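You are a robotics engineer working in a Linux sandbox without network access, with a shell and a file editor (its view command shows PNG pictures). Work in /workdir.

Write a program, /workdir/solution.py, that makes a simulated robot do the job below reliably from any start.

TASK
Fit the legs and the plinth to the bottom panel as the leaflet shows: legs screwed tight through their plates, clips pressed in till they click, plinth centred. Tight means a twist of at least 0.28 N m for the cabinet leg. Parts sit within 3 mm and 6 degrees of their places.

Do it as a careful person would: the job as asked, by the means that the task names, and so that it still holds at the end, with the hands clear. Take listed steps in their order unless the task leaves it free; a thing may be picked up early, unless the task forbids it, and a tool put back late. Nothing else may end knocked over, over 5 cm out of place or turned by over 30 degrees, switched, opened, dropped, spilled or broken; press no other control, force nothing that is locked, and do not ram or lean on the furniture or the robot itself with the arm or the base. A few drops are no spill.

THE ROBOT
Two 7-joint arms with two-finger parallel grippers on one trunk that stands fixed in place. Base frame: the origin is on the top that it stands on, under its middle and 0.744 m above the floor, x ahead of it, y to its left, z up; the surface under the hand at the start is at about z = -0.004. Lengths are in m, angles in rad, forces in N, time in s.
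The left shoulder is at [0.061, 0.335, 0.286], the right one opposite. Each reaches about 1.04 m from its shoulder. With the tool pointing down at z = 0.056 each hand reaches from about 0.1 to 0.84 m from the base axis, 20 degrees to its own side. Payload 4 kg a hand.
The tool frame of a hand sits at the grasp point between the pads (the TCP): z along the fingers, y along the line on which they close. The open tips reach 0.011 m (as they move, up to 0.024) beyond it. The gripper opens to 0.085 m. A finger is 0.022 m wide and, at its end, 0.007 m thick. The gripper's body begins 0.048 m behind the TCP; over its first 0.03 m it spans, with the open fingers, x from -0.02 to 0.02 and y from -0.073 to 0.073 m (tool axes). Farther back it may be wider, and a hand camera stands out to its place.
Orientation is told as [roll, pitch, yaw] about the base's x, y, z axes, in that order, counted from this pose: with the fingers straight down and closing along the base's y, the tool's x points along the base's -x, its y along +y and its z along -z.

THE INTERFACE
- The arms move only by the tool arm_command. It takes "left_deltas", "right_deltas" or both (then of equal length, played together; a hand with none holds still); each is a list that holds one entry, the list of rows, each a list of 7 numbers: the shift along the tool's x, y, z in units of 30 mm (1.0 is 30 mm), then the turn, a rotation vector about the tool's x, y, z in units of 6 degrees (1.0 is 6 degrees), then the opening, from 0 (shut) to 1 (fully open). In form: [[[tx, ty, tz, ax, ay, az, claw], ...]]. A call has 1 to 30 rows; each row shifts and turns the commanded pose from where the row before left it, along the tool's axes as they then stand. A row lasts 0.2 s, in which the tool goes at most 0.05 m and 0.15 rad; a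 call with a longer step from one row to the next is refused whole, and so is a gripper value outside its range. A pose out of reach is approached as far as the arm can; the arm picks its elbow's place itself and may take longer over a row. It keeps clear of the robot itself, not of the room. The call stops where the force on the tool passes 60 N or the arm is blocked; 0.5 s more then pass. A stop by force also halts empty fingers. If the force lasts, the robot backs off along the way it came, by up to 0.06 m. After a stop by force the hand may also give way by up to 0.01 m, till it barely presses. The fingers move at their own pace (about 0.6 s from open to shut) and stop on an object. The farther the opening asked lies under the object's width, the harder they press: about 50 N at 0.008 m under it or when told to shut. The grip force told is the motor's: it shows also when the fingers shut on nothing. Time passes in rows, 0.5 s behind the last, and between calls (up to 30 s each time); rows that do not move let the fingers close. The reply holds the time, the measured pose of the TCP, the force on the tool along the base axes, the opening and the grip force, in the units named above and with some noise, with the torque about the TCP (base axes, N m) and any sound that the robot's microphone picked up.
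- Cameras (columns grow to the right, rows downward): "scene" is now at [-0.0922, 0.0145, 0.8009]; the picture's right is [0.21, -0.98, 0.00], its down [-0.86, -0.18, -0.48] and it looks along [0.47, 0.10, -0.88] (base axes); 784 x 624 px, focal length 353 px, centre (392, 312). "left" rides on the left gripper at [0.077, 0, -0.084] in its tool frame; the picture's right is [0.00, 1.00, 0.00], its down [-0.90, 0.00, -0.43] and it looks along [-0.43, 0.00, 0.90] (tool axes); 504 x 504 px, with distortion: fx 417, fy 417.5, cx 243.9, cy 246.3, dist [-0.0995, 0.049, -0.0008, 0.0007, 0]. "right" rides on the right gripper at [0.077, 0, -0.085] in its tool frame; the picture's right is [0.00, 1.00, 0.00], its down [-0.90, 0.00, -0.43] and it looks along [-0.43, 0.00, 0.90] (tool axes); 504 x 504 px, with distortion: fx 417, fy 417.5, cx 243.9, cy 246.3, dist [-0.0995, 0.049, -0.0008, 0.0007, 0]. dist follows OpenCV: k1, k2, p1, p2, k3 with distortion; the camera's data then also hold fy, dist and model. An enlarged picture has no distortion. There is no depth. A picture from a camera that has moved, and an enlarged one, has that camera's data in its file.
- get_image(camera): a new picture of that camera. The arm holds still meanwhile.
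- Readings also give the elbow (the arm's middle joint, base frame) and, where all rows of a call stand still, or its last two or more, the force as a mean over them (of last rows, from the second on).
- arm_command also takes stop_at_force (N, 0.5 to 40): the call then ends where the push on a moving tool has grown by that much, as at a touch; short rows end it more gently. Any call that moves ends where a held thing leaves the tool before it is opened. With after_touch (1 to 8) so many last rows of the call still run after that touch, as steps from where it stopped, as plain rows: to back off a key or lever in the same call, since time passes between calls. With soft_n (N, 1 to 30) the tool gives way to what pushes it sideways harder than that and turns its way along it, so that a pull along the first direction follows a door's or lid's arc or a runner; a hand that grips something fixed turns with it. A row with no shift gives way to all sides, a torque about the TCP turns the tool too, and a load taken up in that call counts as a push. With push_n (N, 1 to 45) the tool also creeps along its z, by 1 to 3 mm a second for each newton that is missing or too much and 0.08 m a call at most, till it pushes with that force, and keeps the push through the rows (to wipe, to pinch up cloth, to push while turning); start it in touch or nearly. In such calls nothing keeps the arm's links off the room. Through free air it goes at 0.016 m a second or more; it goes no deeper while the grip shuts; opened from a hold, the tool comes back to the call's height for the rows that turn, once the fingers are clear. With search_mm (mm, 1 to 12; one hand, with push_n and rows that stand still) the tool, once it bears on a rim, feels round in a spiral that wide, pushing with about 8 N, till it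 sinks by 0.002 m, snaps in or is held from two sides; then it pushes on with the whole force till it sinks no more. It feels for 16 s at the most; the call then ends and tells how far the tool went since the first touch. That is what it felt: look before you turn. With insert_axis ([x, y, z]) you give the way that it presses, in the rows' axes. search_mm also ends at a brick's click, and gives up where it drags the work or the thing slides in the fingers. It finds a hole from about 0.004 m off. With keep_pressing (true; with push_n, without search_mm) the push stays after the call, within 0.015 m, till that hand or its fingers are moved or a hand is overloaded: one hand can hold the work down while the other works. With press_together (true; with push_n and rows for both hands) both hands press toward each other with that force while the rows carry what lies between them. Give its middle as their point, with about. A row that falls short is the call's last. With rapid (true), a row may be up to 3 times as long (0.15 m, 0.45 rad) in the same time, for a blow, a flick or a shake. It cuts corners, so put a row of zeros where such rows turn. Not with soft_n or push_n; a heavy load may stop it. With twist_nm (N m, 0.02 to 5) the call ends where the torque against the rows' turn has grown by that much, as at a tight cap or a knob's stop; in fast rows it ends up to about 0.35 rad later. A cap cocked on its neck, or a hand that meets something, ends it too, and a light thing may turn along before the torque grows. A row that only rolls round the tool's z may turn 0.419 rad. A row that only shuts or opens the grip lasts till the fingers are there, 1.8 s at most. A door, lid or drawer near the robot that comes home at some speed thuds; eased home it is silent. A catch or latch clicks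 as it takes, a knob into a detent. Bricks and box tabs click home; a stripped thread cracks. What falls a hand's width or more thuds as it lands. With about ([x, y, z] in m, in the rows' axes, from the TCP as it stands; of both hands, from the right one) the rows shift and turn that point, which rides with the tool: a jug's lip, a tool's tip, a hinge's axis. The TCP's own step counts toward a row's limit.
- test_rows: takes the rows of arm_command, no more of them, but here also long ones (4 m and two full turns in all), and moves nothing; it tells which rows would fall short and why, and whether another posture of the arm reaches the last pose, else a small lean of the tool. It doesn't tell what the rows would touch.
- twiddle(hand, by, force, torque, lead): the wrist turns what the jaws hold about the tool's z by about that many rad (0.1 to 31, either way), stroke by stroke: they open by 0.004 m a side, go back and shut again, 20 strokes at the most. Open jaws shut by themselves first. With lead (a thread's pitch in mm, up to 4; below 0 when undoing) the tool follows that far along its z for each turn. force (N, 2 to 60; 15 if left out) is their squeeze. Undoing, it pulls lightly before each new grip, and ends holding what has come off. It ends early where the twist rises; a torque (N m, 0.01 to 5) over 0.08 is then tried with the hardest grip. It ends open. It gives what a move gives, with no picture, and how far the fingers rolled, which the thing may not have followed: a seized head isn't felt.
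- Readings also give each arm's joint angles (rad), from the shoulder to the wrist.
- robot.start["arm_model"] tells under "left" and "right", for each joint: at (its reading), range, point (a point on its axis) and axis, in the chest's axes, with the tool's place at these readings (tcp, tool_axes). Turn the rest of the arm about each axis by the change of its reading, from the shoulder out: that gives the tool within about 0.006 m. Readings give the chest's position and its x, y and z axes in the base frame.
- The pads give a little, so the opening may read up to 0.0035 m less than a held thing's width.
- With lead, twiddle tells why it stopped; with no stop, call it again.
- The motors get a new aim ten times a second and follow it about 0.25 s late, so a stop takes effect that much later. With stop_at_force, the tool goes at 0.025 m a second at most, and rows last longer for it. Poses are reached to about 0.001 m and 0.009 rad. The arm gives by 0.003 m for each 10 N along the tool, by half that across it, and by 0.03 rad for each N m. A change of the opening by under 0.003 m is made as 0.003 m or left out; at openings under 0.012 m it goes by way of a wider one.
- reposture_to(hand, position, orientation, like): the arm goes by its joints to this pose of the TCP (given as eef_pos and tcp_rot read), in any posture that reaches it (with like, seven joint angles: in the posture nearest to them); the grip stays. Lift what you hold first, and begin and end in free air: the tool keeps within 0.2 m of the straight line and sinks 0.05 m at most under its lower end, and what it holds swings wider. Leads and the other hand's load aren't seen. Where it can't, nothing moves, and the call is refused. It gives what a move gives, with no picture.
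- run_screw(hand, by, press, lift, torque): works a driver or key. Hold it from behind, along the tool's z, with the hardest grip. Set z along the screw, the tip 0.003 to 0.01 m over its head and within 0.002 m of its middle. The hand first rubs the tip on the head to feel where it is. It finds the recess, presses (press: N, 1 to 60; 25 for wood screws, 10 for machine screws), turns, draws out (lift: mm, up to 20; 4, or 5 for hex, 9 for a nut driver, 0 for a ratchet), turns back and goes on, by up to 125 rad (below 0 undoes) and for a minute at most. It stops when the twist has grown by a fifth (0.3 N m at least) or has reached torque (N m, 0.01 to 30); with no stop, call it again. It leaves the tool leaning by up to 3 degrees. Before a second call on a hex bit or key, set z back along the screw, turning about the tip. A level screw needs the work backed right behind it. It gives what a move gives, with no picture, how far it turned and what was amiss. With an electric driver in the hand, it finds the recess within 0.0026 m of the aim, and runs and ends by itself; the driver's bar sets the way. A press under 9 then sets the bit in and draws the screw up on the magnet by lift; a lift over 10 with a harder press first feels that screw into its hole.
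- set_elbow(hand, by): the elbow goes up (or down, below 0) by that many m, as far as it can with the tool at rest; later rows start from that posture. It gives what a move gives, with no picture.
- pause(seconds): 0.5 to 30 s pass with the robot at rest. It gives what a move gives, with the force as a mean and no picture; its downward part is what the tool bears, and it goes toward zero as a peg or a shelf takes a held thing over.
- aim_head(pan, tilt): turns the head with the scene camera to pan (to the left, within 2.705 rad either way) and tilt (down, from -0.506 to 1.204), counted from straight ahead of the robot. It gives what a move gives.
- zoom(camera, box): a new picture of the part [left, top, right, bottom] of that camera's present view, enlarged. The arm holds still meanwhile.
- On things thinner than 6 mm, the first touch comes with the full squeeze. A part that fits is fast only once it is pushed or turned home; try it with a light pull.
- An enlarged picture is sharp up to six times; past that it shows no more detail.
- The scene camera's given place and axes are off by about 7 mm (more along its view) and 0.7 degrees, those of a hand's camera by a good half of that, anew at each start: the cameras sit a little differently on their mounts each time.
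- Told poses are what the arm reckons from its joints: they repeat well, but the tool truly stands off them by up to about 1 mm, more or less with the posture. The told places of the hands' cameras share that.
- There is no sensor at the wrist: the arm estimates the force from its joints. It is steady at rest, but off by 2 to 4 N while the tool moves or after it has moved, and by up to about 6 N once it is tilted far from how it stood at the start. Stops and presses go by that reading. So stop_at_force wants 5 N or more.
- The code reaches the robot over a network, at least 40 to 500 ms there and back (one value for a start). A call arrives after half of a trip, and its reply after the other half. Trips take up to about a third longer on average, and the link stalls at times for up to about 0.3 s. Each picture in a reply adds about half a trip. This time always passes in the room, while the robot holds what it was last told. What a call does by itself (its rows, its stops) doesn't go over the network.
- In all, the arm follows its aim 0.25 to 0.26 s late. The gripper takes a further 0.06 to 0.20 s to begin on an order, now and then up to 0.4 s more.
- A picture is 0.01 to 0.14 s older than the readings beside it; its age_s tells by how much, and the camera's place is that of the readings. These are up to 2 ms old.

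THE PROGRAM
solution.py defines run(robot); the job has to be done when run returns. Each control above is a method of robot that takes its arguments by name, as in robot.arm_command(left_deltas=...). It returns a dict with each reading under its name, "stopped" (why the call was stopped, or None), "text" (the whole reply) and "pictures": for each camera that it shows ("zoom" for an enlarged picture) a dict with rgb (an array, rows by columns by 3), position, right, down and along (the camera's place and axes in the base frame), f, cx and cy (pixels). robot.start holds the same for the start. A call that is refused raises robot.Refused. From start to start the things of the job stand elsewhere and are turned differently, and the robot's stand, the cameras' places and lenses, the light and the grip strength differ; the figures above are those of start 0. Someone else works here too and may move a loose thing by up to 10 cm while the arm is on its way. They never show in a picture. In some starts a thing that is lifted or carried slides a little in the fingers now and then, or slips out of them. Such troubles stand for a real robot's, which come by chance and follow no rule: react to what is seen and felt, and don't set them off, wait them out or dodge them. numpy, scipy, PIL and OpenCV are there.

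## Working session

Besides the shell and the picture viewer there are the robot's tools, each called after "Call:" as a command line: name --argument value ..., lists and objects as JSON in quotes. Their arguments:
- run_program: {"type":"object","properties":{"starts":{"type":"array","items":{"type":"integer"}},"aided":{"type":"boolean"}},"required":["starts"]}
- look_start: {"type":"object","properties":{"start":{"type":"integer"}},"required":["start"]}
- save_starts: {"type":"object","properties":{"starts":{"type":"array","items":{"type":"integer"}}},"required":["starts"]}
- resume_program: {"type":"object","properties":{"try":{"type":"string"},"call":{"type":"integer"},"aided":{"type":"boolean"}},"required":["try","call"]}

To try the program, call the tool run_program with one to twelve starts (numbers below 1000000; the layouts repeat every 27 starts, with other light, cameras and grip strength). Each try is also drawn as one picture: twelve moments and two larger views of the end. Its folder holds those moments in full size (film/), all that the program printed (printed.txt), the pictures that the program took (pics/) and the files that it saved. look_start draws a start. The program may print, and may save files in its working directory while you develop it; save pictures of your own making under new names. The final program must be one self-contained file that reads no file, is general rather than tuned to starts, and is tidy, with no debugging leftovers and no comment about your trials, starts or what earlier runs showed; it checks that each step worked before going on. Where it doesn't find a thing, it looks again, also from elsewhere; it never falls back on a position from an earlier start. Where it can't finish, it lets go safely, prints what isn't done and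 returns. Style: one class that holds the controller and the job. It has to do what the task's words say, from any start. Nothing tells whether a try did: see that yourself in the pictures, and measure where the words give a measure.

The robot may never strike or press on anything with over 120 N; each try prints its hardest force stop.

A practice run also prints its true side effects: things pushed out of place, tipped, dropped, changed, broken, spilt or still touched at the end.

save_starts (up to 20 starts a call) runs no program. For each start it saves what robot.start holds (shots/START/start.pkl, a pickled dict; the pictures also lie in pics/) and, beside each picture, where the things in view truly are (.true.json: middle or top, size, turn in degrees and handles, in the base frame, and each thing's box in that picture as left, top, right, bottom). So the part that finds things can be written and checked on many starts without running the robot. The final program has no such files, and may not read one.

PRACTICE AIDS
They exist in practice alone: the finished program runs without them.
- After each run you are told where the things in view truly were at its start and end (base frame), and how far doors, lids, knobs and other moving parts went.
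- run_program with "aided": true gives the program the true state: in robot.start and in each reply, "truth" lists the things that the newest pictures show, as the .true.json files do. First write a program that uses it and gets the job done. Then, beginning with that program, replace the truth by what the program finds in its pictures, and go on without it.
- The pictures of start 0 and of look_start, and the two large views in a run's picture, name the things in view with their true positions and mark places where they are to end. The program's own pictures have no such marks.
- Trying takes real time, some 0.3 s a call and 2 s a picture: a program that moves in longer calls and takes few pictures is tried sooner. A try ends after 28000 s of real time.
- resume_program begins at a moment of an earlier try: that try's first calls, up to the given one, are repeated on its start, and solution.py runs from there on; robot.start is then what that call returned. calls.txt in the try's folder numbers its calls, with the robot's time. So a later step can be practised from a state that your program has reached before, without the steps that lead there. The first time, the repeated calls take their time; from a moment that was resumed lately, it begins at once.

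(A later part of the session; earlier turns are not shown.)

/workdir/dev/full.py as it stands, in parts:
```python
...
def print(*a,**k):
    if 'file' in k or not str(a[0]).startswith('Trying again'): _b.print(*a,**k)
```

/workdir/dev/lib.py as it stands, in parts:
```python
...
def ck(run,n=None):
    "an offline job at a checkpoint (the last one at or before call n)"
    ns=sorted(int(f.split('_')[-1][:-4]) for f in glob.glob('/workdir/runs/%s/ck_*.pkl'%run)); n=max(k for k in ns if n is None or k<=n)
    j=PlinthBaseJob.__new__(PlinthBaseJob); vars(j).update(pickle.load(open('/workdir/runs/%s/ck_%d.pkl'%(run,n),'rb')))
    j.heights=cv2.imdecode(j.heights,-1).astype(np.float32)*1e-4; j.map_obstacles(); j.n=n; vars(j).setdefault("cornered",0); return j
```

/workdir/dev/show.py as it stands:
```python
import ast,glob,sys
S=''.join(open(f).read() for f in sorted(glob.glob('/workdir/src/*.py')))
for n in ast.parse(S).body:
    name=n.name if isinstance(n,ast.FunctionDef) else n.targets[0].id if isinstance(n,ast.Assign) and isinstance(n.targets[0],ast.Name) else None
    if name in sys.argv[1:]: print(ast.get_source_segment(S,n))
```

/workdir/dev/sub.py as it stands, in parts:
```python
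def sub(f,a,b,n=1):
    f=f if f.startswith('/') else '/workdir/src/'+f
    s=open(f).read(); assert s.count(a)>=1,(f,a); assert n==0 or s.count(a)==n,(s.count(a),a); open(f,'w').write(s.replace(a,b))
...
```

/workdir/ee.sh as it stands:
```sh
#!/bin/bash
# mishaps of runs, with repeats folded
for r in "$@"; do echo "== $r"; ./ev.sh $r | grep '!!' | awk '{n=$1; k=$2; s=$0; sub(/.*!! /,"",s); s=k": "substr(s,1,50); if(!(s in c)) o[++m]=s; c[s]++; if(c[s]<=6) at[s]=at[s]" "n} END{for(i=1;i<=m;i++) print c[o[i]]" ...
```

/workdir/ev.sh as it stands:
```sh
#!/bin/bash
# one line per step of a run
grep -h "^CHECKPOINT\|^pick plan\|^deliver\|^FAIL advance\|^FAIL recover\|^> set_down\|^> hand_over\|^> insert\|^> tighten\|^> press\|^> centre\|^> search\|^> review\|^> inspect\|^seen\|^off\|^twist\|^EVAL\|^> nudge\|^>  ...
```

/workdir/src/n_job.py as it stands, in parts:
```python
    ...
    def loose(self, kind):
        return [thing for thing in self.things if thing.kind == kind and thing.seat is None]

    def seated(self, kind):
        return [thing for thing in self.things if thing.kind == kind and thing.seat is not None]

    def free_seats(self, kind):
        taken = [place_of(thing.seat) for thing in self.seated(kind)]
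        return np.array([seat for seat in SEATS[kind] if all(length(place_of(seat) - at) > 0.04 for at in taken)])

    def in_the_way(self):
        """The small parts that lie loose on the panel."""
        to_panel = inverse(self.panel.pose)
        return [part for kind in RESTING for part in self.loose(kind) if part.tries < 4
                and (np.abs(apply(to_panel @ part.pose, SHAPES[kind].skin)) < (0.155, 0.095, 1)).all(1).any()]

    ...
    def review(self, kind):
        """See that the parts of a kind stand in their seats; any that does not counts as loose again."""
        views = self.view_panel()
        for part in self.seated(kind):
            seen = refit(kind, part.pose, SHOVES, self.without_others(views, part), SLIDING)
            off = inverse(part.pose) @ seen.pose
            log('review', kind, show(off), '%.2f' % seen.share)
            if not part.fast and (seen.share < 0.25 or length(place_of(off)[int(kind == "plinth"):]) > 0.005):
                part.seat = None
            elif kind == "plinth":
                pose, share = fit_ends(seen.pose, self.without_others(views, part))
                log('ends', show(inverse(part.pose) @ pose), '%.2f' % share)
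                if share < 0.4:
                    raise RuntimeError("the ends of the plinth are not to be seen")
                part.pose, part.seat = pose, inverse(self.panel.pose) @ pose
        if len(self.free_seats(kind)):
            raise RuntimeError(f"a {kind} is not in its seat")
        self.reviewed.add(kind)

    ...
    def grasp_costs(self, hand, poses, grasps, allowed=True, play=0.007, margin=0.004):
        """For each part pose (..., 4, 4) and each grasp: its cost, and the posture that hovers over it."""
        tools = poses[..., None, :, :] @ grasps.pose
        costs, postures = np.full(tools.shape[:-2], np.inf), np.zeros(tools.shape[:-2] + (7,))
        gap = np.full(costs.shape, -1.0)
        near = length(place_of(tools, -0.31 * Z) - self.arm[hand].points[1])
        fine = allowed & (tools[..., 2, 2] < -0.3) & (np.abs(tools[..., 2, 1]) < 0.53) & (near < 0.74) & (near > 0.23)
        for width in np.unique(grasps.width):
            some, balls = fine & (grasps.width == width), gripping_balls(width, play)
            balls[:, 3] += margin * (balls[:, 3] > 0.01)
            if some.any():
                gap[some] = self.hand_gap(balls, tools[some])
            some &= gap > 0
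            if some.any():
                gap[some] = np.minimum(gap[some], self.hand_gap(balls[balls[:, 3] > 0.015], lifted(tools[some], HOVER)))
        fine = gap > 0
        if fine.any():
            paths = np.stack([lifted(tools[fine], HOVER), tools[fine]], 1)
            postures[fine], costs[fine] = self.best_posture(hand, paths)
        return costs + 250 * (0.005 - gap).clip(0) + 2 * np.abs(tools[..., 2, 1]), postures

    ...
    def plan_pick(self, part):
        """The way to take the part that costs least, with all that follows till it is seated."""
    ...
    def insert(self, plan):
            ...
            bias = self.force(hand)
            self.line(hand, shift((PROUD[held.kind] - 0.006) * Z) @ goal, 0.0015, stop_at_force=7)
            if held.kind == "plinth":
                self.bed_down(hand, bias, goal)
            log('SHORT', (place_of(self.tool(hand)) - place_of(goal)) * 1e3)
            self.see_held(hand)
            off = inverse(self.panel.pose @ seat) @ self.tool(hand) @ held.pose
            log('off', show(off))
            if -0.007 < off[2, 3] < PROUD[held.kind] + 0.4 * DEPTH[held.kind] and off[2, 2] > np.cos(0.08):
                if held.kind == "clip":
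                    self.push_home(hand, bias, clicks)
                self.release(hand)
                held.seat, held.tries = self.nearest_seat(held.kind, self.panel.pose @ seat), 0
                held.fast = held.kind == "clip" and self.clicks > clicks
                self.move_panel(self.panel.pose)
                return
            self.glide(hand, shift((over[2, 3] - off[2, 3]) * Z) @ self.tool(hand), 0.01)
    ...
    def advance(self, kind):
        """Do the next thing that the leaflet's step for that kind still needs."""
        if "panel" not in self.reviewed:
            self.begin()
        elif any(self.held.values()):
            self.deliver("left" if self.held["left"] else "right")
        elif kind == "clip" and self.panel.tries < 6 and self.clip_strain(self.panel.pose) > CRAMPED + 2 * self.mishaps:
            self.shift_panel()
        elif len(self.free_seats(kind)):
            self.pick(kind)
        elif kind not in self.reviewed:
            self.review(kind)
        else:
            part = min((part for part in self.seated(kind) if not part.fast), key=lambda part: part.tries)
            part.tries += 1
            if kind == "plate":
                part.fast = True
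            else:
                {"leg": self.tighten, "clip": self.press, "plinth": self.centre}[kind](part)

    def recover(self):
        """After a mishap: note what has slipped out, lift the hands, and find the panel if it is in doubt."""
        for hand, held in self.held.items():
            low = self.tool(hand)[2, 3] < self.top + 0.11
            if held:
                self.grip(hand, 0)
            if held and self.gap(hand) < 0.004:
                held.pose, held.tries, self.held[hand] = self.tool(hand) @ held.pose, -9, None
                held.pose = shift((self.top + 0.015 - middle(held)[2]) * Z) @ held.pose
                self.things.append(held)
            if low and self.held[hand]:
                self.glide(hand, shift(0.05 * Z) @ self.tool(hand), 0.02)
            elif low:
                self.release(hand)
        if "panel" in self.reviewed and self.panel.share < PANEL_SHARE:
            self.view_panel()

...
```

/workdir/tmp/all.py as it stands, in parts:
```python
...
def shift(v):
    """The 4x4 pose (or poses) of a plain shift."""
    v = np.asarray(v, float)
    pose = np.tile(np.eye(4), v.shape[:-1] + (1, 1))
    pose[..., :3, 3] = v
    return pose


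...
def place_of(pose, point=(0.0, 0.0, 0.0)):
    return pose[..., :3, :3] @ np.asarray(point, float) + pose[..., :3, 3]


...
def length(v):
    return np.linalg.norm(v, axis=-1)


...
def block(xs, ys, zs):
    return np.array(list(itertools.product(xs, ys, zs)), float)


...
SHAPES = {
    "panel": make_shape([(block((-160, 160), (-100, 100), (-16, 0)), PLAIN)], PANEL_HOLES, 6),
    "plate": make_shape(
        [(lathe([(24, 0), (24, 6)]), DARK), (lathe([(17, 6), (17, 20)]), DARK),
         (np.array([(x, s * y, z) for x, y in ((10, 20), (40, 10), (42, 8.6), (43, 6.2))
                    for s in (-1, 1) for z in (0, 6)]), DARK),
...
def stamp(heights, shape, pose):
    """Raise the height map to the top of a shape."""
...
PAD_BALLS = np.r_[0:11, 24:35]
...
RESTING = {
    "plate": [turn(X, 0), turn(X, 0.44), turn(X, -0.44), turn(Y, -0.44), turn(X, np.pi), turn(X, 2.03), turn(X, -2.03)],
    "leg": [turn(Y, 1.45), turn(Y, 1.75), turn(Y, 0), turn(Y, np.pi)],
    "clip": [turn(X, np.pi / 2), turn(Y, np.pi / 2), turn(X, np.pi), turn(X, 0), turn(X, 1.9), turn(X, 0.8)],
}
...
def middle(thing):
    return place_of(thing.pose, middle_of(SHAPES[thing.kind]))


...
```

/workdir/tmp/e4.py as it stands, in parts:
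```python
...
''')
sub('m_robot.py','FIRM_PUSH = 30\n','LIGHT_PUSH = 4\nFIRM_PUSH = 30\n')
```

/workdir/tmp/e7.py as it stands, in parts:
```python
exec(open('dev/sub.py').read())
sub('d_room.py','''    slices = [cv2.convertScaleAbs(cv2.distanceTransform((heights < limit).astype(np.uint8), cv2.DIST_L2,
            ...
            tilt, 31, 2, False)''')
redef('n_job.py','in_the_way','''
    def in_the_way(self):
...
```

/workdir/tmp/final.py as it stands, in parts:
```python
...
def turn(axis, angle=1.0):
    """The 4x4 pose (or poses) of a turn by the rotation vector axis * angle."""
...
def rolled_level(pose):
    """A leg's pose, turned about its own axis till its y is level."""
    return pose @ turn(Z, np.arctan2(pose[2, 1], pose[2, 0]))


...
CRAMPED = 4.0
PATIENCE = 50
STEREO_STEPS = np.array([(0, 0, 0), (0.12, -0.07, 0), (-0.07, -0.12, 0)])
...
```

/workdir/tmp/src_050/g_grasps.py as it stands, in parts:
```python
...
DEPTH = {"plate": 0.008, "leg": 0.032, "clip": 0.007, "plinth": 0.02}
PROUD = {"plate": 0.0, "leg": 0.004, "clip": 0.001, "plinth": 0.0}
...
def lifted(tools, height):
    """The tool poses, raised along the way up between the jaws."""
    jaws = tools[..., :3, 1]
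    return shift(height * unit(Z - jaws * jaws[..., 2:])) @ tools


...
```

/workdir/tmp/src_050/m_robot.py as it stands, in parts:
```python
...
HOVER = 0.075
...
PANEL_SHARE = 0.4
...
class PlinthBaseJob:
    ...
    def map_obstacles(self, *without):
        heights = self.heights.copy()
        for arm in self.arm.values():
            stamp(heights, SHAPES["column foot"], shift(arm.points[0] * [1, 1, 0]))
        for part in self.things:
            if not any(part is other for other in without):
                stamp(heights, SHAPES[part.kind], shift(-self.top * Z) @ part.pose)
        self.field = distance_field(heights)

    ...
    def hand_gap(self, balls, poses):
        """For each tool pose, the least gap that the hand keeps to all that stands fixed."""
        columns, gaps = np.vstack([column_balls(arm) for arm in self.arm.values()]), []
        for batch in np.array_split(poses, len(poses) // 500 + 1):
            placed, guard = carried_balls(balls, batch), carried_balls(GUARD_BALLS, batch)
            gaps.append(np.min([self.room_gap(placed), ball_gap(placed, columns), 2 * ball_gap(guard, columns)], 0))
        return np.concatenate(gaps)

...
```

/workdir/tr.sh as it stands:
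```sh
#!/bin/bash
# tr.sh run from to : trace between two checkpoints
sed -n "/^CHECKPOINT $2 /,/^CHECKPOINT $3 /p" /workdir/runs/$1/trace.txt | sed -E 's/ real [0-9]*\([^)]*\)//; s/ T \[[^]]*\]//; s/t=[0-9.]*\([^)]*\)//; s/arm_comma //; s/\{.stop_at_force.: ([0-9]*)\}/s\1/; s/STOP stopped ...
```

```bash
cd /workdir && export OMP_NUM_THREADS=1 && grep -n -B2 -A1 "^DEPTH\|^PROUD" src/g_grasps.py; python3 dev/show.py block; python3 - <<'E'
exec(open('dev/sub.py').read())
sub('m_robot.py','''            if not any(part is other for other in without):
                stamp(heights, SHAPES[part.kind], shift(-self.top * Z) @ part.pose)
''','''            # The plinth tips at a touch, so it is given a wide berth as long as that leaves a way.
            berth = block((-0.005, 0.005), (-0.005, 0.005), (0.005,)) * (part.kind == "plinth" and self.mishaps < 5)
            if not any(part is other for other in without):
                for aside in np.unique(berth, axis=0):
                    stamp(heights, SHAPES[part.kind], shift(-self.top * Z) @ part.pose @ shift(aside))
''')
sub('n_job.py','''        gap = np.full(costs.shape, -1.0)
        near = length(place_of(tools, -0.31 * Z) - self.arm[hand].points[1])
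        fine = allowed & (tools[..., 2, 2] < -0.3) & (np.abs(tools[..., 2, 1]) < 0.53) & (near < 0.74) & (near > 0.23)
''','''        near = length(place_of(tools, -0.31 * Z) - self.arm[hand].points[1])
        fine = allowed & (tools[..., 2, 2] < -0.3) & (np.abs(tools[..., 2, 1]) < 0.53) & (near < 0.74) & (near > 0.23)
        gap = np.where(fine, 1.0, -1.0)
''')
sub('n_job.py','''            if some.any():
                gap[some] = self.hand_gap(balls, tools[some])
            some &= gap > 0
            if some.any():
                gap[some] = np.minimum(gap[some], self.hand_gap(balls[balls[:, 3] > 0.015], lifted(tools[some], HOVER)))
''','''            for height, chosen in ((0, balls), (HOVER / 2, balls[PAD_BALLS]), (HOVER, balls[balls[:, 3] > 0.015])):
                if some.any():
                    gap[some] = np.minimum(gap[some], self.hand_gap(chosen, lifted(tools[some], height)))
                some &= gap > 0
''')
sub('n_job.py','off[2, 3] < PROUD[held.kind] + 0.4 * DEPTH[held.kind] and','off[2, 3] < HIGHEST[held.kind] and')
sub('n_job.py','''        return [part for kind in RESTING for part in self.loose(kind) if part.tries < 4
''','''        return [part for kind in RESTING for part in self.loose(kind) if part.tries < 4 and len(self.free_seats(kind))
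''')
sub('n_job.py','''                part.seat = None
            elif kind == "plinth":
''','''                part.seat = None
            elif kind == "plate":
                part.fast = True
            elif kind == "plinth":
''')
sub('n_job.py','''        elif kind not in self.reviewed:
''','''        elif kind == "plate" or kind not in self.reviewed:
''')
sub('n_job.py','''            if kind == "plate":
                part.fast = True
            else:
                {"leg": self.tighten, "clip": self.press, "plinth": self.centre}[kind](part)
''','''            {"leg": self.tighten, "clip": self.press, "plinth": self.centre}[kind](part)
''')
sub('n_job.py','''        if "panel" in self.reviewed and self.panel.share < PANEL_SHARE:
''','''        if not any(self.held.values()):
            # A plate with no leg in it may have been knocked away, so it has to be seen again.
            for plate in self.seated("plate"):
                plate.fast = any(length(middle(leg) - middle(plate)) < 0.06 for leg in self.seated("leg"))
        if "panel" in self.reviewed and self.panel.share < PANEL_SHARE:
''')
E
```

```text
52-         "clip": shift(CLIP_SEATS), "plinth": shift([CLIP_SEATS.mean(0) + 0.004 * Z])}
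53-# How far a part goes into its seat, and how far it still stands out before it is made fast.
54:DEPTH = {"plate": 0.008, "leg": 0.032, "clip": 0.007, "plinth": 0.02}
55:PROUD = {"plate": 0.0, "leg": 0.004, "clip": 0.001, "plinth": 0.0}
56-# The offsets from its seat at which a part is tried, one after the other.
def block(xs, ys, zs):
    return np.array(list(itertools.product(xs, ys, zs)), float)
```

```bash
cd /workdir && export OMP_NUM_THREADS=1 && python3 - <<'E'
exec(open('dev/sub.py').read())
sub('g_grasps.py','''# How far a part goes into its seat, and how far it still stands out before it is made fast.
''','''# How far a part goes into its seat, and how far it stands out, as a rule and at most, before it is made fast.
''')
sub('g_grasps.py','''"clip": 0.001, "plinth": 0.0}
''','''"clip": 0.001, "plinth": 0.0}
PROUDEST = {"plate": 0.0032, "leg": 0.007, "clip": 0.0038, "plinth": 0.008}
''')
sub('n_job.py','HIGHEST','PROUDEST')
sub('n_job.py','''            for plate in self.seated("plate"):
                plate.fast = any(length(middle(leg) - middle(plate)) < 0.06 for leg in self.seated("leg"))
''','''            for plate in self.seated("plate"):
                plate.fast = any(thing.kind == "leg" and length(place_of(thing.pose - plate.pose)[:2]) < 0.005
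                                 for thing in self.things)
''')
sub('m_robot.py','PATIENCE = 50','PATIENCE = 60')
E
./final.sh tmp/final.py; ./build.sh dev/trace.py dev/full.py; python3 - <<'E'
exec(open('/workdir/dev/lib.py').read())
log=print
j=ck('051_start146',202)
leg=min(j.loose('leg'),key=lambda p:length(middle(p)[:2]-[0.385,-0.21]))
leg.pose=shift([.3862,-.2251,.010])@turn(np.radians([-56.8,69.7,71.9])); leg.pose=rolled_level(leg.pose)
t=time.time(); j.plan_pick(leg); print(time.time()-t)
j=ck('051_start145',400)
print([[round(length(place_of(t.pose-p.pose)[:2]),4) for t in j.things if t.kind=='leg'] for p in j.seated('plate')])
E
```

```text
unused: ['run', '__init__']
unused local smooth_costs {'result'}
2432 lines; longer than 120: 0 max 120
pick plan left 3.4 of 7.7 w64 [0. 0. 0.] p=[ 0.   23.49 32.  ] r=[-90.   0.   0.]
1.7479655742645264
[[np.float64(0.224), np.float64(0.0), np.float64(0.1), np.float64(0.2453)], [np.float64(0.0), np.float64(0.224), np.float64(0.2453), np.float64(0.1)], [np.float64(0.2453), np.float64(0.1), np.float64(0.0), np.float64(0.224)], [np.float64(0.1), np.float64(0.2453), np.float64(0.224), np.float64(0.0)]]
```

Call:
run_program --starts '[146,148,149,150,151,152,153]' --aided true

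```text
start 146: the program ran to its end; ended at 1541 s after 928 calls; force stops 0; side effects: none; picture: runs/052_start146/film.png
truly, at the start (base frame, m): bottom panel middle [0.325, 0.065, 0.005], turned -98.0 degrees; leg plate middle [0.634, 0.309, 0.011], turned -140.0 degrees; leg plate middle [0.233, 0.292, 0.014], turned -180.0 degrees; leg plate middle [0.39, 0.414, 0.017], turned -98.0 degrees; leg plate middle [0.372, 0.547, 0.011], turned 162.0 degrees; plinth board middle [0.471, -0.014, 0.041], turned -103.0 degrees; cabinet leg middle [0.388, -0.209, 0.014], turned -63.0 degrees; cabinet leg middle [0.131, -0.203, 0.014], turned 153.0 degrees; cabinet leg middle [0.293, -0.153, 0.014], turned -7.0 degrees; cabinet leg middle [0.416, -0.306, 0.014], turned -132.0 degrees; plinth clip middle [0.244, 0.436, 0.007], turned -103.0 degrees; plinth clip middle [0.157, 0.064, 0.007], turned 177.0 degrees; leaflet middle [0.583, -0.245, 0.13], turned -98.0 degrees; leg holder middle [0.271, -0.257, 0.017], turned -93.0 degrees; plinth rest middle [0.471, -0.014, 0.01], turned -103.0 degrees; plate holder middle [0.382, 0.359, 0.004], turned -98.0 degrees
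truly, at the end (base frame, m): bottom panel middle [0.325, 0.065, 0.005], turned -106.0 degrees; leg plate middle [0.244, -0.039, 0.019], turned -106.0 degrees; leg plate middle [0.406, 0.169, 0.019], turned 74.0 degrees; leg plate middle [0.34, -0.066, 0.019], turned -106.0 degrees; leg plate middle [0.31, 0.196, 0.019], turned 74.0 degrees; plinth board middle [0.241, 0.089, 0.055], turned 74.0 degrees; cabinet leg middle [0.308, 0.186, 0.049], turned -180.0 degrees; cabinet leg middle [0.247, -0.029, 0.049], turned 28.0 degrees; cabinet leg middle [0.404, 0.159, 0.049], turned -35.0 degrees; cabinet leg middle [0.343, -0.057, 0.049], turned 167.0 degrees; plinth clip middle [0.227, 0.041, 0.022], turned -106.0 degrees; plinth clip middle [0.254, 0.137, 0.022], turned 73.0 degrees; plinth rest middle [0.47, -0.014, 0.01], turned -103.0 degrees; plate holder middle [0.383, 0.359, 0.004], turned -98.0 degrees; leg holder middle [0.271, -0.257, 0.017], turned -93.0 degrees
A leg is tight, with 0.72 N m after 3.1 turns.
A leg is tight, with 0.76 N m after 3.1 turns.
A leg is tight, with 0.74 N m after 3.1 turns.
A leg is tight, with 0.87 N m after 3.0 turns.
All parts are fitted: 2 clicks were heard, and the plinth is 0.2 mm off centre.
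EVAL  plate xy1.1 z0 leg xy1.0 z0 clip xy0.4 z1 plinth xy0.6 z0

start 148: the program ran to its end; ended at 1374 s after 829 calls; force stops 0; side effects: none; picture: runs/052_start148/film.png
truly, at the start (base frame, m): bottom panel middle [0.327, 0.1, 0.004], turned -101.0 degrees; leg plate middle [0.261, 0.529, 0.01], turned -111.0 degrees; leg plate middle [0.648, 0.398, 0.01], turned 104.0 degrees; leg plate middle [0.213, 0.424, 0.01], turned -94.0 degrees; leg plate middle [0.564, 0.364, 0.01], turned 80.0 degrees; plinth board middle [0.482, 0.096, 0.04], turned -105.0 degrees; cabinet leg middle [0.106, -0.066, 0.012], turned -132.0 degrees; cabinet leg middle [0.398, -0.227, 0.012], turned -18.0 degrees; cabinet leg middle [0.327, -0.102, 0.012], turned 112.0 degrees; cabinet leg middle [0.053, -0.189, 0.012], turned -24.0 degrees; plinth clip middle [0.185, 0.219, 0.005], turned -128.0 degrees; plinth clip middle [0.567, 0.179, 0.005], turned 49.0 degrees; plate holder middle [0.401, 0.391, 0.003], turned -101.0 degrees; plinth rest middle [0.482, 0.096, 0.009], turned -105.0 degrees; leg holder middle [0.269, -0.195, 0.016], turned -101.0 degrees; leaflet middle [0.546, -0.256, 0.128], turned -101.0 degrees
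truly, at the end (base frame, m): bottom panel middle [0.327, 0.102, 0.004], turned -108.0 degrees; leg plate middle [0.242, 0.0, 0.017], turned -107.0 degrees; leg plate middle [0.316, 0.233, 0.017], turned 72.0 degrees; leg plate middle [0.337, -0.03, 0.017], turned -108.0 degrees; leg plate middle [0.411, 0.202, 0.017], turned 73.0 degrees; plinth board middle [0.243, 0.128, 0.054], turned -108.0 degrees; cabinet leg middle [0.245, 0.01, 0.047], turned -49.0 degrees; cabinet leg middle [0.341, -0.02, 0.047], turned 58.0 degrees; cabinet leg middle [0.313, 0.223, 0.047], turned -180.0 degrees; cabinet leg middle [0.408, 0.193, 0.047], turned -160.0 degrees; plinth clip middle [0.228, 0.08, 0.02], turned 72.0 degrees; plinth clip middle [0.258, 0.176, 0.02], turned 73.0 degrees; plinth rest middle [0.482, 0.096, 0.009], turned -105.0 degrees; leaflet middle [0.546, -0.256, 0.128], turned -101.0 degrees; leg holder middle [0.269, -0.195, 0.016], turned -101.0 degrees; plate holder middle [0.401, 0.391, 0.003], turned -101.0 degrees
A leg is tight, with 0.82 N m after 3.1 turns.
A leg is tight, with 0.73 N m after 3.1 turns.
A leg is tight, with 0.79 N m after 3.1 turns.
A leg is tight, with 0.81 N m after 3.0 turns.
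All parts are fitted: 2 clicks were heard, and the plinth is 0.1 mm off centre.
EVAL  plate xy1.9 z1 leg xy1.4 z1 clip xy1.6 z0 plinth xy1.2 z0

start 149: the program ran to its end; ended at 1922 s after 928 calls; force stops 0; side effects: none; picture: runs/052_start149/film.png
truly, at the start (base frame, m): bottom panel middle [0.35, 0.353, 0.0], turned -47.0 degrees; leg plate middle [0.739, 0.625, 0.006], turned 25.0 degrees; leg plate middle [0.584, 0.695, 0.006], turned 43.0 degrees; leg plate middle [0.68, 0.508, 0.012], turned -135.0 degrees; leg plate middle [0.639, 0.124, 0.006], turned 170.0 degrees; plinth board middle [0.551, 0.19, 0.036], turned -135.0 degrees; cabinet leg middle [0.371, 0.091, 0.009], turned -40.0 degrees; cabinet leg middle [0.145, 0.169, 0.009], turned -106.0 degrees; cabinet leg middle [0.207, 0.289, 0.009], turned 75.0 degrees; cabinet leg middle [0.342, 0.032, 0.009], turned 127.0 degrees; plinth clip middle [0.827, 0.515, 0.002], turned 11.0 degrees; plinth clip middle [0.592, 0.319, 0.002], turned -45.0 degrees; leaflet middle [0.437, -0.126, 0.125], turned -136.0 degrees; plinth rest middle [0.551, 0.19, 0.005], turned -135.0 degrees; leg holder middle [0.204, 0.057, 0.012], turned -135.0 degrees; plate holder middle [0.64, 0.469, -0.001], turned -135.0 degrees
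truly, at the end (base frame, m): bottom panel middle [0.353, 0.359, 0.0], turned -55.0 degrees; leg plate middle [0.242, 0.431, 0.014], turned 125.0 degrees; leg plate middle [0.381, 0.231, 0.014], turned -55.0 degrees; leg plate middle [0.463, 0.288, 0.014], turned -55.0 degrees; leg plate middle [0.324, 0.488, 0.014], turned 125.0 degrees; plinth board middle [0.281, 0.309, 0.051], turned -55.0 degrees; cabinet leg middle [0.248, 0.423, 0.044], turned -67.0 degrees; cabinet leg middle [0.33, 0.48, 0.044], turned -114.0 degrees; cabinet leg middle [0.376, 0.239, 0.044], turned 161.0 degrees; cabinet leg middle [0.458, 0.296, 0.044], turned 74.0 degrees; plinth clip middle [0.252, 0.35, 0.017], turned -55.0 degrees; plinth clip middle [0.309, 0.268, 0.017], turned 125.0 degrees; plinth rest middle [0.551, 0.19, 0.005], turned -135.0 degrees; plate holder middle [0.64, 0.469, -0.001], turned -135.0 degrees; leg holder middle [0.204, 0.057, 0.012], turned -135.0 degrees
A leg is tight, with 0.87 N m after 3.1 turns.
A leg is tight, with 0.68 N m after 3.1 turns.
A leg is tight, with 0.88 N m after 3.1 turns.
A leg is tight, with 0.82 N m after 3.1 turns.
All parts are fitted: 2 clicks were heard, and the plinth is 0.8 mm off centre.
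EVAL  plate xy1.2 z0 leg xy1.0 z0 clip xy0.7 z1 plinth xy0.5 z1

start 150: the program ran to its end; ended at 1496 s after 868 calls; force stops 0; side effects: none; picture: runs/052_start150/film.png
truly, at the start (base frame, m): bottom panel middle [0.275, 0.092, 0.002], turned -85.0 degrees; leg plate middle [0.527, 0.436, 0.008], turned 17.0 degrees; leg plate middle [0.406, 0.407, 0.008], turned -137.0 degrees; leg plate middle [0.553, 0.238, 0.008], turned 89.0 degrees; leg plate middle [0.085, 0.056, 0.008], turned -173.0 degrees; plinth board middle [0.421, 0.143, 0.038], turned -85.0 degrees; cabinet leg middle [0.317, -0.362, 0.011], turned -54.0 degrees; cabinet leg middle [0.044, -0.146, 0.011], turned 150.0 degrees; cabinet leg middle [0.403, -0.066, 0.015], turned 166.0 degrees; cabinet leg middle [0.37, -0.094, 0.011], turned 78.0 degrees; plinth clip middle [0.079, 0.538, 0.004], turned -13.0 degrees; leaflet middle [0.594, -0.154, 0.127], turned -85.0 degrees; plinth rest middle [0.421, 0.143, 0.007], turned -85.0 degrees; leg holder middle [0.298, -0.207, 0.014], turned -85.0 degrees; plate holder middle [0.266, 0.392, 0.001], turned -85.0 degrees; bush plate middle [0.324, -0.531, 0.0], turned -85.0 degrees
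truly, at the end (base frame, m): bottom panel middle [0.275, 0.093, 0.002], turned -89.0 degrees; leg plate middle [0.326, -0.027, 0.016], turned -88.0 degrees; leg plate middle [0.226, -0.028, 0.016], turned -89.0 degrees; leg plate middle [0.224, 0.214, 0.016], turned 91.0 degrees; leg plate middle [0.323, 0.215, 0.016], turned 91.0 degrees; plinth board middle [0.187, 0.093, 0.052], turned -90.0 degrees; cabinet leg middle [0.224, 0.205, 0.046], turned 4.0 degrees; cabinet leg middle [0.324, 0.206, 0.046], turned -158.0 degrees; cabinet leg middle [0.326, -0.018, 0.046], turned 112.0 degrees; cabinet leg middle [0.226, -0.019, 0.046], turned 77.0 degrees; plinth clip middle [0.186, 0.142, 0.019], turned -90.0 degrees; plinth clip middle [0.187, 0.042, 0.019], turned 90.0 degrees; plinth rest middle [0.421, 0.143, 0.007], turned -85.0 degrees; plate holder middle [0.266, 0.392, 0.001], turned -85.0 degrees; leg holder middle [0.298, -0.207, 0.014], turned -85.0 degrees
A leg is tight, with 0.76 N m after 3.1 turns.
A leg is tight, with 0.76 N m after 3.1 turns.
A leg is tight, with 0.78 N m after 3.1 turns.
A leg is tight, with 0.79 N m after 3.1 turns.
All parts are fitted: 2 clicks were heard, and the plinth is 0.8 mm off centre.
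EVAL  plate xy1.8 z0 leg xy1.3 z0 clip xy1.0 z1 plinth xy1.5 z0

start 151: the program ran to its end; ended at 1493 s after 875 calls; force stops 0; side effects: none; picture: runs/052_start151/film.png
truly, at the start (base frame, m): bottom panel middle [0.293, -0.108, 0.007], turned -107.0 degrees; leg plate middle [0.512, 0.185, 0.013], turned -92.0 degrees; leg plate middle [0.25, 0.145, 0.013], turned -115.0 degrees; leg plate middle [0.388, 0.357, 0.013], turned -168.0 degrees; leg plate middle [0.376, 0.138, 0.019], turned -101.0 degrees; plinth board middle [0.445, -0.228, 0.043], turned -111.0 degrees; cabinet leg middle [0.317, -0.602, 0.016], turned -5.0 degrees; cabinet leg middle [0.036, -0.494, 0.016], turned 98.0 degrees; cabinet leg middle [0.367, -0.45, 0.016], turned 43.0 degrees; cabinet leg middle [0.281, -0.328, 0.016], turned 121.0 degrees; plinth clip middle [0.186, 0.212, 0.008], turned -6.0 degrees; plinth clip middle [0.256, 0.299, 0.008], turned 33.0 degrees; leaflet middle [0.554, -0.442, 0.131], turned -101.0 degrees; leg holder middle [0.239, -0.4, 0.074], turned 78.0 degrees; plinth rest middle [0.445, -0.228, 0.012], turned -111.0 degrees; plate holder middle [0.383, 0.172, 0.006], turned -101.0 degrees
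truly, at the end (base frame, m): bottom panel middle [0.294, -0.106, 0.007], turned -114.0 degrees; leg plate middle [0.289, -0.237, 0.021], turned -115.0 degrees; leg plate middle [0.389, -0.016, 0.021], turned 66.0 degrees; leg plate middle [0.198, -0.196, 0.021], turned -114.0 degrees; leg plate middle [0.298, 0.025, 0.021], turned 66.0 degrees; plinth board middle [0.214, -0.069, 0.057], turned 66.0 degrees; cabinet leg middle [0.294, 0.017, 0.051], turned 24.0 degrees; cabinet leg middle [0.293, -0.229, 0.051], turned 78.0 degrees; cabinet leg middle [0.385, -0.025, 0.051], turned 96.0 degrees; cabinet leg middle [0.202, -0.188, 0.051], turned 27.0 degrees; plinth clip middle [0.234, -0.024, 0.023], turned 65.0 degrees; plinth clip middle [0.193, -0.116, 0.023], turned -114.0 degrees; plinth rest middle [0.445, -0.228, 0.012], turned -111.0 degrees; leg holder middle [0.239, -0.4, 0.074], turned 78.0 degrees; plate holder middle [0.383, 0.171, 0.006], turned -101.0 degrees
A leg is tight, with 0.68 N m after 3.1 turns.
A leg is tight, with 0.64 N m after 3.1 turns.
A leg is tight, with 0.53 N m after 3.2 turns.
A leg is tight, with 0.76 N m after 3.1 turns.
All parts are fitted: 2 clicks were heard, and the plinth is 0.8 mm off centre.
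EVAL  plate xy1.3 z0 leg xy1.2 z0 clip xy0.5 z0 plinth xy1.3 z0

start 152: the program ran to its end; ended at 1420 s after 847 calls; force stops 0; side effects: none; picture: runs/052_start152/film.png
truly, at the start (base frame, m): bottom panel middle [0.292, 0.0, 0.0], turned 9.0 degrees; leg plate middle [0.271, 0.503, 0.006], turned -176.0 degrees; leg plate middle [0.381, 0.31, 0.012], turned -81.0 degrees; leg plate middle [0.138, 0.213, 0.006], turned 97.0 degrees; leg plate middle [0.306, 0.299, 0.012], turned -81.0 degrees; plinth board middle [0.488, 0.127, 0.036], turned -87.0 degrees; cabinet leg middle [0.509, -0.241, 0.009], turned 67.0 degrees; cabinet leg middle [0.483, -0.165, 0.009], turned 19.0 degrees; cabinet leg middle [0.212, -0.263, 0.009], turned 174.0 degrees; cabinet leg middle [0.294, -0.448, 0.009], turned -50.0 degrees; plinth clip middle [0.531, 0.318, 0.002], turned 45.0 degrees; plinth rest middle [0.488, 0.127, 0.005], turned -87.0 degrees; leaflet middle [0.668, -0.187, 0.125], turned -81.0 degrees; bush plate middle [0.427, -0.583, -0.002], turned -81.0 degrees; leg holder middle [0.388, -0.248, 0.012], turned -77.0 degrees; jig fence middle [0.519, -0.625, -0.001], turned -81.0 degrees
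truly, at the end (base frame, m): bottom panel middle [0.287, 0.001, 0.0], turned 6.0 degrees; leg plate middle [0.402, 0.062, 0.014], turned 6.0 degrees; leg plate middle [0.17, -0.061, 0.014], turned -174.0 degrees; leg plate middle [0.16, 0.039, 0.014], turned -174.0 degrees; leg plate middle [0.412, -0.037, 0.014], turned 6.0 degrees; plinth board middle [0.294, -0.087, 0.05], turned -174.0 degrees; cabinet leg middle [0.403, -0.038, 0.044], turned 72.0 degrees; cabinet leg middle [0.18, -0.06, 0.044], turned 29.0 degrees; cabinet leg middle [0.393, 0.062, 0.044], turned -97.0 degrees; cabinet leg middle [0.17, 0.04, 0.044], turned -95.0 degrees; plinth clip middle [0.245, -0.091, 0.017], turned -175.0 degrees; plinth clip middle [0.345, -0.082, 0.017], turned -175.0 degrees; leg holder middle [0.388, -0.248, 0.012], turned -77.0 degrees; plinth rest middle [0.488, 0.127, 0.005], turned -87.0 degrees
A leg is tight, with 0.78 N m after 3.1 turns.
A leg is tight, with 0.72 N m after 3.1 turns.
A leg is tight, with 0.84 N m after 3.0 turns.
A leg is tight, with 0.70 N m after 3.1 turns.
All parts are fitted: 2 clicks were heard, and the plinth is 0.1 mm off centre.
EVAL  plate xy1.6 z0 leg xy1.2 z0 clip xy1.6 z1 plinth xy2.3 z0

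start 153: the program ran to its end; ended at 2246 s after 1171 calls; force stops 0; side effects: none; picture: runs/052_start153/film.png
truly, at the start (base frame, m): bottom panel middle [0.305, -0.15, 0.001], turned 87.0 degrees; leg plate middle [0.547, 0.121, 0.007], turned -23.0 degrees; leg plate middle [0.199, 0.12, 0.009], turned 73.0 degrees; leg plate middle [0.438, 0.317, 0.008], turned 139.0 degrees; leg plate middle [0.148, 0.24, 0.007], turned -166.0 degrees; plinth board middle [0.47, -0.071, 0.037], turned -93.0 degrees; cabinet leg middle [0.46, -0.285, 0.017], turned 173.0 degrees; cabinet leg middle [0.43, -0.381, 0.01], turned -174.0 degrees; cabinet leg middle [0.347, -0.552, 0.01], turned -14.0 degrees; cabinet leg middle [0.02, -0.2, 0.01], turned 180.0 degrees; plinth clip middle [0.406, 0.066, 0.003], turned 164.0 degrees; plinth clip middle [0.346, 0.367, 0.003], turned -108.0 degrees; leaflet middle [0.59, -0.385, 0.126], turned -92.0 degrees; plinth rest middle [0.47, -0.071, 0.006], turned -93.0 degrees; leg holder middle [0.29, -0.403, 0.068], turned 88.0 degrees; plate holder middle [0.328, 0.196, 0.0], turned -92.0 degrees
truly, at the end (base frame, m): bottom panel middle [0.313, -0.147, 0.001], turned 82.0 degrees; leg plate middle [0.346, -0.274, 0.015], turned -98.0 degrees; leg plate middle [0.281, -0.02, 0.015], turned 82.0 degrees; leg plate middle [0.247, -0.26, 0.015], turned -98.0 degrees; leg plate middle [0.38, -0.034, 0.015], turned 82.0 degrees; plinth board middle [0.4, -0.16, 0.051], turned -98.0 degrees; cabinet leg middle [0.28, -0.029, 0.045], turned -29.0 degrees; cabinet leg middle [0.379, -0.044, 0.045], turned 148.0 degrees; cabinet leg middle [0.248, -0.251, 0.045], turned -103.0 degrees; cabinet leg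 middle [0.347, -0.265, 0.045], turned 96.0 degrees; plinth clip middle [0.393, -0.209, 0.018], turned -98.0 degrees; plinth clip middle [0.407, -0.11, 0.018], turned -98.0 degrees; plinth rest middle [0.469, -0.071, 0.006], turned -93.0 degrees; leg holder middle [0.29, -0.402, 0.068], turned 88.0 degrees; plate holder middle [0.328, 0.196, 0.0], turned -92.0 degrees; leaflet middle [0.59, -0.385, 0.126], turned -92.0 degrees
A leg is tight, with 0.82 N m after 3.1 turns.
A leg is tight, with 0.86 N m after 3.1 turns.
A leg is tight, with 0.81 N m after 3.0 turns.
A leg is tight, with 0.86 N m after 3.1 turns.
All parts are fitted: 2 clicks were heard, and the plinth is 0.6 mm off centre.
EVAL  plate xy0.7 z0 leg xy1.3 z0 clip xy0.3 z1 plinth xy0.8 z0
```

```bash
cd /workdir && ls && cp -r src tmp/src_052 && ls runs | tail -12 && cat final.sh && ./ee.sh runs/052_* | head -80
```

```text
__pycache__
build.sh
dev
ee.sh
ev.sh
final.sh
ins.sh
pics
runs
shots
solution.py
src
start0
tmp
tools_montage.py
tr.sh
051_start143
051_start144
051_start145
051_start146
051_start147
052_start146
052_start148
052_start149
052_start150
052_start151
052_start152
052_start153
#!/bin/bash
# builds the tidy solution (to $1, default solution.py)
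cd /workdir; out=${1:-solution.py}
cat src/*.py | grep -v '^ *log(\|^ *checkpoint(\|# DEV$' > $out
printf '\n\ndef run(robot):\n    PlinthBaseJob(robot).work()\n' >> $out
python3 -m py_compile $out && python3 dev/lint.py $out
== runs/052_start146
== runs/052_start148
== runs/052_start149
== runs/052_start150
== runs/052_start151
== runs/052_start152
== runs/052_start153ls: cannot access '/workdir/runs/runs/052_start146': No such file or directory
grep: /trace.txt: No such file or directory
ls: cannot access '/workdir/runs/runs/052_start148': No such file or directory
grep: /trace.txt: No such file or directory
ls: cannot access '/workdir/runs/runs/052_start149': No such file or directory
grep: /trace.txt: No such file or directory
ls: cannot access '/workdir/runs/runs/052_start150': No such file or directory
grep: /trace.txt: No such file or directory
ls: cannot access '/workdir/runs/runs/052_start151': No such file or directory
grep: /trace.txt: No such file or directory
ls: cannot access '/workdir/runs/runs/052_start152': No such file or directory
grep: /trace.txt: No such file or directory
ls: cannot access '/workdir/runs/runs/052_start153': No such file or directory
grep: /trace.txt: No such file or directory
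```

```bash
cd /workdir && cat ee.sh; for s in 146 148 149 150 151 152 153; do ./ee.sh 052_start$s; done 2>&1 | cut -c1-220 | head -80; ./ev.sh 052_start152 | cut -c1-300 | tail -20
```

```text
#!/bin/bash
# mishaps of runs, with repeats folded
for r in "$@"; do echo "== $r"; ./ev.sh $r | grep '!!' | awk '{n=$1; k=$2; s=$0; sub(/.*!! /,"",s); s=k": "substr(s,1,50); if(!(s in c)) o[++m]=s; c[s]++; if(c[s]<=6) at[s]=at[s]" "n} END{for(i=1;i<=m;i++) print c[o[i]]"x",o[i],"@"at[o[i]]}'; done
== 052_start146
1x clip: reposture_to was refused: it found no way there; n @ 732
1x clip: stopped (right hand): the held thing left the tool @ 794
1x clip: the clip is not where it was @ 799
== 052_start148
== 052_start149
1x clip: the fingers did not close on the part @ 736
== 052_start150
== 052_start151
== 052_start152
1x clip: reposture_to was refused: it found no way there; n @ 723
== 052_start153
1x leg: the leg is not where it was @ 366
342 leg review
349 leg tighten 5.9 left 1.2
426 leg tighten 6.1 right 1.2
516 leg tighten 5.8 left 1.2
592 leg tighten 5.8 right 1.2
681 clip @0.525,0.323 0.59/1.02 pick l 0.9/6.2
695 clip [inf 5 6] hand_over
707 clip insert (-0.0 -0.3 0.3)
723 clip @0.077,0.42 0.56/0.99 pick l 1.7/7.2 !! reposture_to was refused: it found no way there; nothing 
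735 clip @0.076,0.42 0.61/0.98 pick l 2.0/8.6
750 clip [inf 13 9] hand_over
763 clip insert (-0.6 -0.5 -0.8)
778 plinth @0.488,0.125 0.64/1.27 pick l 0.1/0.1
793 plinth insert
798 plinth insert (1.3 -1.3 -3.5)
818 plinth review
825 plinth centre
837 plinth review
844 plinth centre
844 end EVAL  plate xy1.6 z0 leg xy1.2 z0 clip xy1.6 z1 plinth xy2.3
```

```bash
cd /workdir && ./final.sh && wc -l solution.py && cp solution.py tmp/final_052.py
```

```text
unused: ['run', '__init__']
unused local smooth_costs {'result'}
2432 lines; longer than 120: 0 max 120
2431 solution.py
```

```bash
cd /workdir && ./tr.sh 052_start152 798 850 | cut -c1-260 | tail -70; tail -5 runs/052_start152/printed.txt | cut -c1-600
```

```text
CHECKPOINT 798 plinth
view 193 left look_at
in hand p=(-0.0 0.1 0.4) r=(-0.2 -0.9 -0.0) 0.85
view 194 left look_at
in hand p=(0.0 0.1 0.5) r=(-0.1 0.2 0.1) 0.88
view 195 left insert
#803  l p [0.2838 -0.059 0.1947] F [-0.6 -0.7 -1.3] w 0.0099 30.6   
view 196 left insert
panel p=(0.1 -0.2 0.3) r=(-0.0 0.0 -0.1) 0.94
#805  l p [0.2873 -0.0878 0.1943] F [-2.0 -2.1 0.2] w 0.0099 30.8   
#806  l p [0.2878 -0.0882 0.1151] F [-0.4 1.0 2.1] w 0.0099 30.8   
#807  l p [0.2879 -0.0882 0.1143] F [-0.4 0.6 2.3] w 0.0099 30.3   
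#808  l p [0.2861 -0.0885 0.0919] F [0.0 -1.9 1.6] w 0.0099 31.3 s7 STOP 
#809  l p [0.2869 -0.0885 0.0917] F [-2.0 -0.6 6.4] w 0.0099 30.6   
#810  l p [0.2891 -0.0887 0.0889] F [-1.2 0.5 8.7] w 0.0099 30.7   
#811  l p [0.2892 -0.0887 0.0886] F [0.0 1.7 14.3] w 0.0099 31.0   
#812  l p [0.289 -0.0888 0.0885] F [0.6 4.2 21.9] w 0.0099 30.9   
#813  l p [0.2889 -0.0887 0.0884] F [1.6 4.3 26.9] w 0.0099 30.7   
#814  l p [0.2888 -0.0887 0.0884] F [1.5 4.7 32.1] w 0.0099 30.6   
#815  l p [0.2887 -0.0882 0.0882] F [3.4 3.4 34.8] w 0.0099 30.9   
SHORT [ 1.1248 -0.3454 -1.4536]
view 197 left look_at
in hand p=(-0.0 0.0 -2.0) r=(0.1 0.1 -0.3) 0.72
off p=(1.3 -1.3 -3.5) r=(-0.4 -0.1 0.1)
#817  l p [0.289 -0.0878 0.0879] F [-0.4 -2.4 -0.2] w 0.0171 0.0   
#818  l p [0.2826 -0.086 0.1449] F [-1.2 -1.2 0.9] w 0.0171 0.1   
CHECKPOINT 818 plinth
#820  l p [0.3199 0.0217 0.2865] F [-1.5 -0.4 -0.6] w 0.0847 0.1   
view 198 left scan
#822  l p [0.2763 0.0466 0.2846] F [-0.7 -1.6 -1.1] w 0.0847 0.0   
view 199 left scan
#824  l p [0.2946 -0.0232 0.283] F [-1.7 0.8 0.8] w 0.0847 0.1   
view 200 left scan
panel p=(-0.7 0.8 -0.1) r=(-0.0 -0.0 0.1) 0.92
panel p=(0.0 -0.0 0.0) r=(-0.0 -0.0 -0.0) 0.92
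review plinth p=(0.0 -0.3 -0.0) r=(-0.0 -0.0 0.1) 0.62
ends p=(-4.1 -0.3 -0.0) r=(-0.0 -0.0 0.1) 0.58
CHECKPOINT 825 plinth
#826  l p [0.2949 -0.0221 0.2825] F [-1.1 0.5 0.7] w 0.0203 0.1   
view 201 left look_at
before grasp p=(-0.0 -0.4 -0.0) r=(0.0 0.0 -0.1) 0.68
#829  l p [0.2902 -0.0869 0.1239] F [-1.5 0.5 2.3] w 0.0203 0.2   
view 202 left look_at
before grasp p=(-0.0 -0.2 -0.0) r=(0.0 0.0 -0.1) 0.61
#831  l p [0.2901 -0.0874 0.0901] F [-0.5 -0.5 1.0] w 0.0203 0.1 s9  
#832  l p [0.2901 -0.0873 0.0902] F [-0.5 -0.5 1.3] w 0.0099 31.1   
#833  l p [0.2942 -0.0867 0.0932] F [-0.9 -0.9 -1.1] w 0.0099 30.9   
#834  l p [0.2942 -0.087 0.0901] F [-0.5 -1.4 0.2] w 0.0099 30.6   
#835  l p [0.2942 -0.0872 0.0901] F [-1.3 -0.2 6.3] w 0.0099 31.1   
#836  l p [0.2942 -0.0871 0.0901] F [-0.4 -1.5 0.3] w 0.0171 0.0   
#837  l p [0.2937 -0.0871 0.1617] F [-1.2 -1.1 -0.5] w 0.0171 0.1   
CHECKPOINT 837 plinth
#839  l p [0.3196 0.0225 0.2866] F [-2.3 -1.2 0.0] w 0.0853 0.1   
view 203 left scan
#841  l p [0.2755 0.0476 0.2846] F [-1.3 -0.7 0.3] w 0.0853 0.1   
view 204 left scan
#843  l p [0.2945 -0.0217 0.2829] F [-0.6 -0.5 -0.6] w 0.0853 0.0   
view 205 left scan
panel p=(0.3 -0.1 -0.1) r=(-0.0 0.0 -0.0) 0.91
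panel p=(-0.0 0.0 -0.0) r=(-0.0 0.0 0.0) 0.91
review plinth p=(0.0 -0.1 -0.0) r=(-0.0 -0.0 0.1) 0.61
ends p=(-0.1 -0.1 -0.0) r=(-0.0 -0.0 0.1) 0.56
CHECKPOINT 844 plinth
CHECKPOINT 844 end
EVAL  plate xy1.6 z0 leg xy1.2 z0 clip xy1.6 z1 plinth xy2.3 z0
A leg is tight, with 0.72 N m after 3.1 turns.
A leg is tight, with 0.84 N m after 3.0 turns.
A leg is tight, with 0.70 N m after 3.1 turns.
All parts are fitted: 2 clicks were heard, and the plinth is 0.1 mm off centre.
EVAL  plate xy1.6 z0 leg xy1.2 z0 clip xy1.6 z1 plinth xy2.3 z0
```

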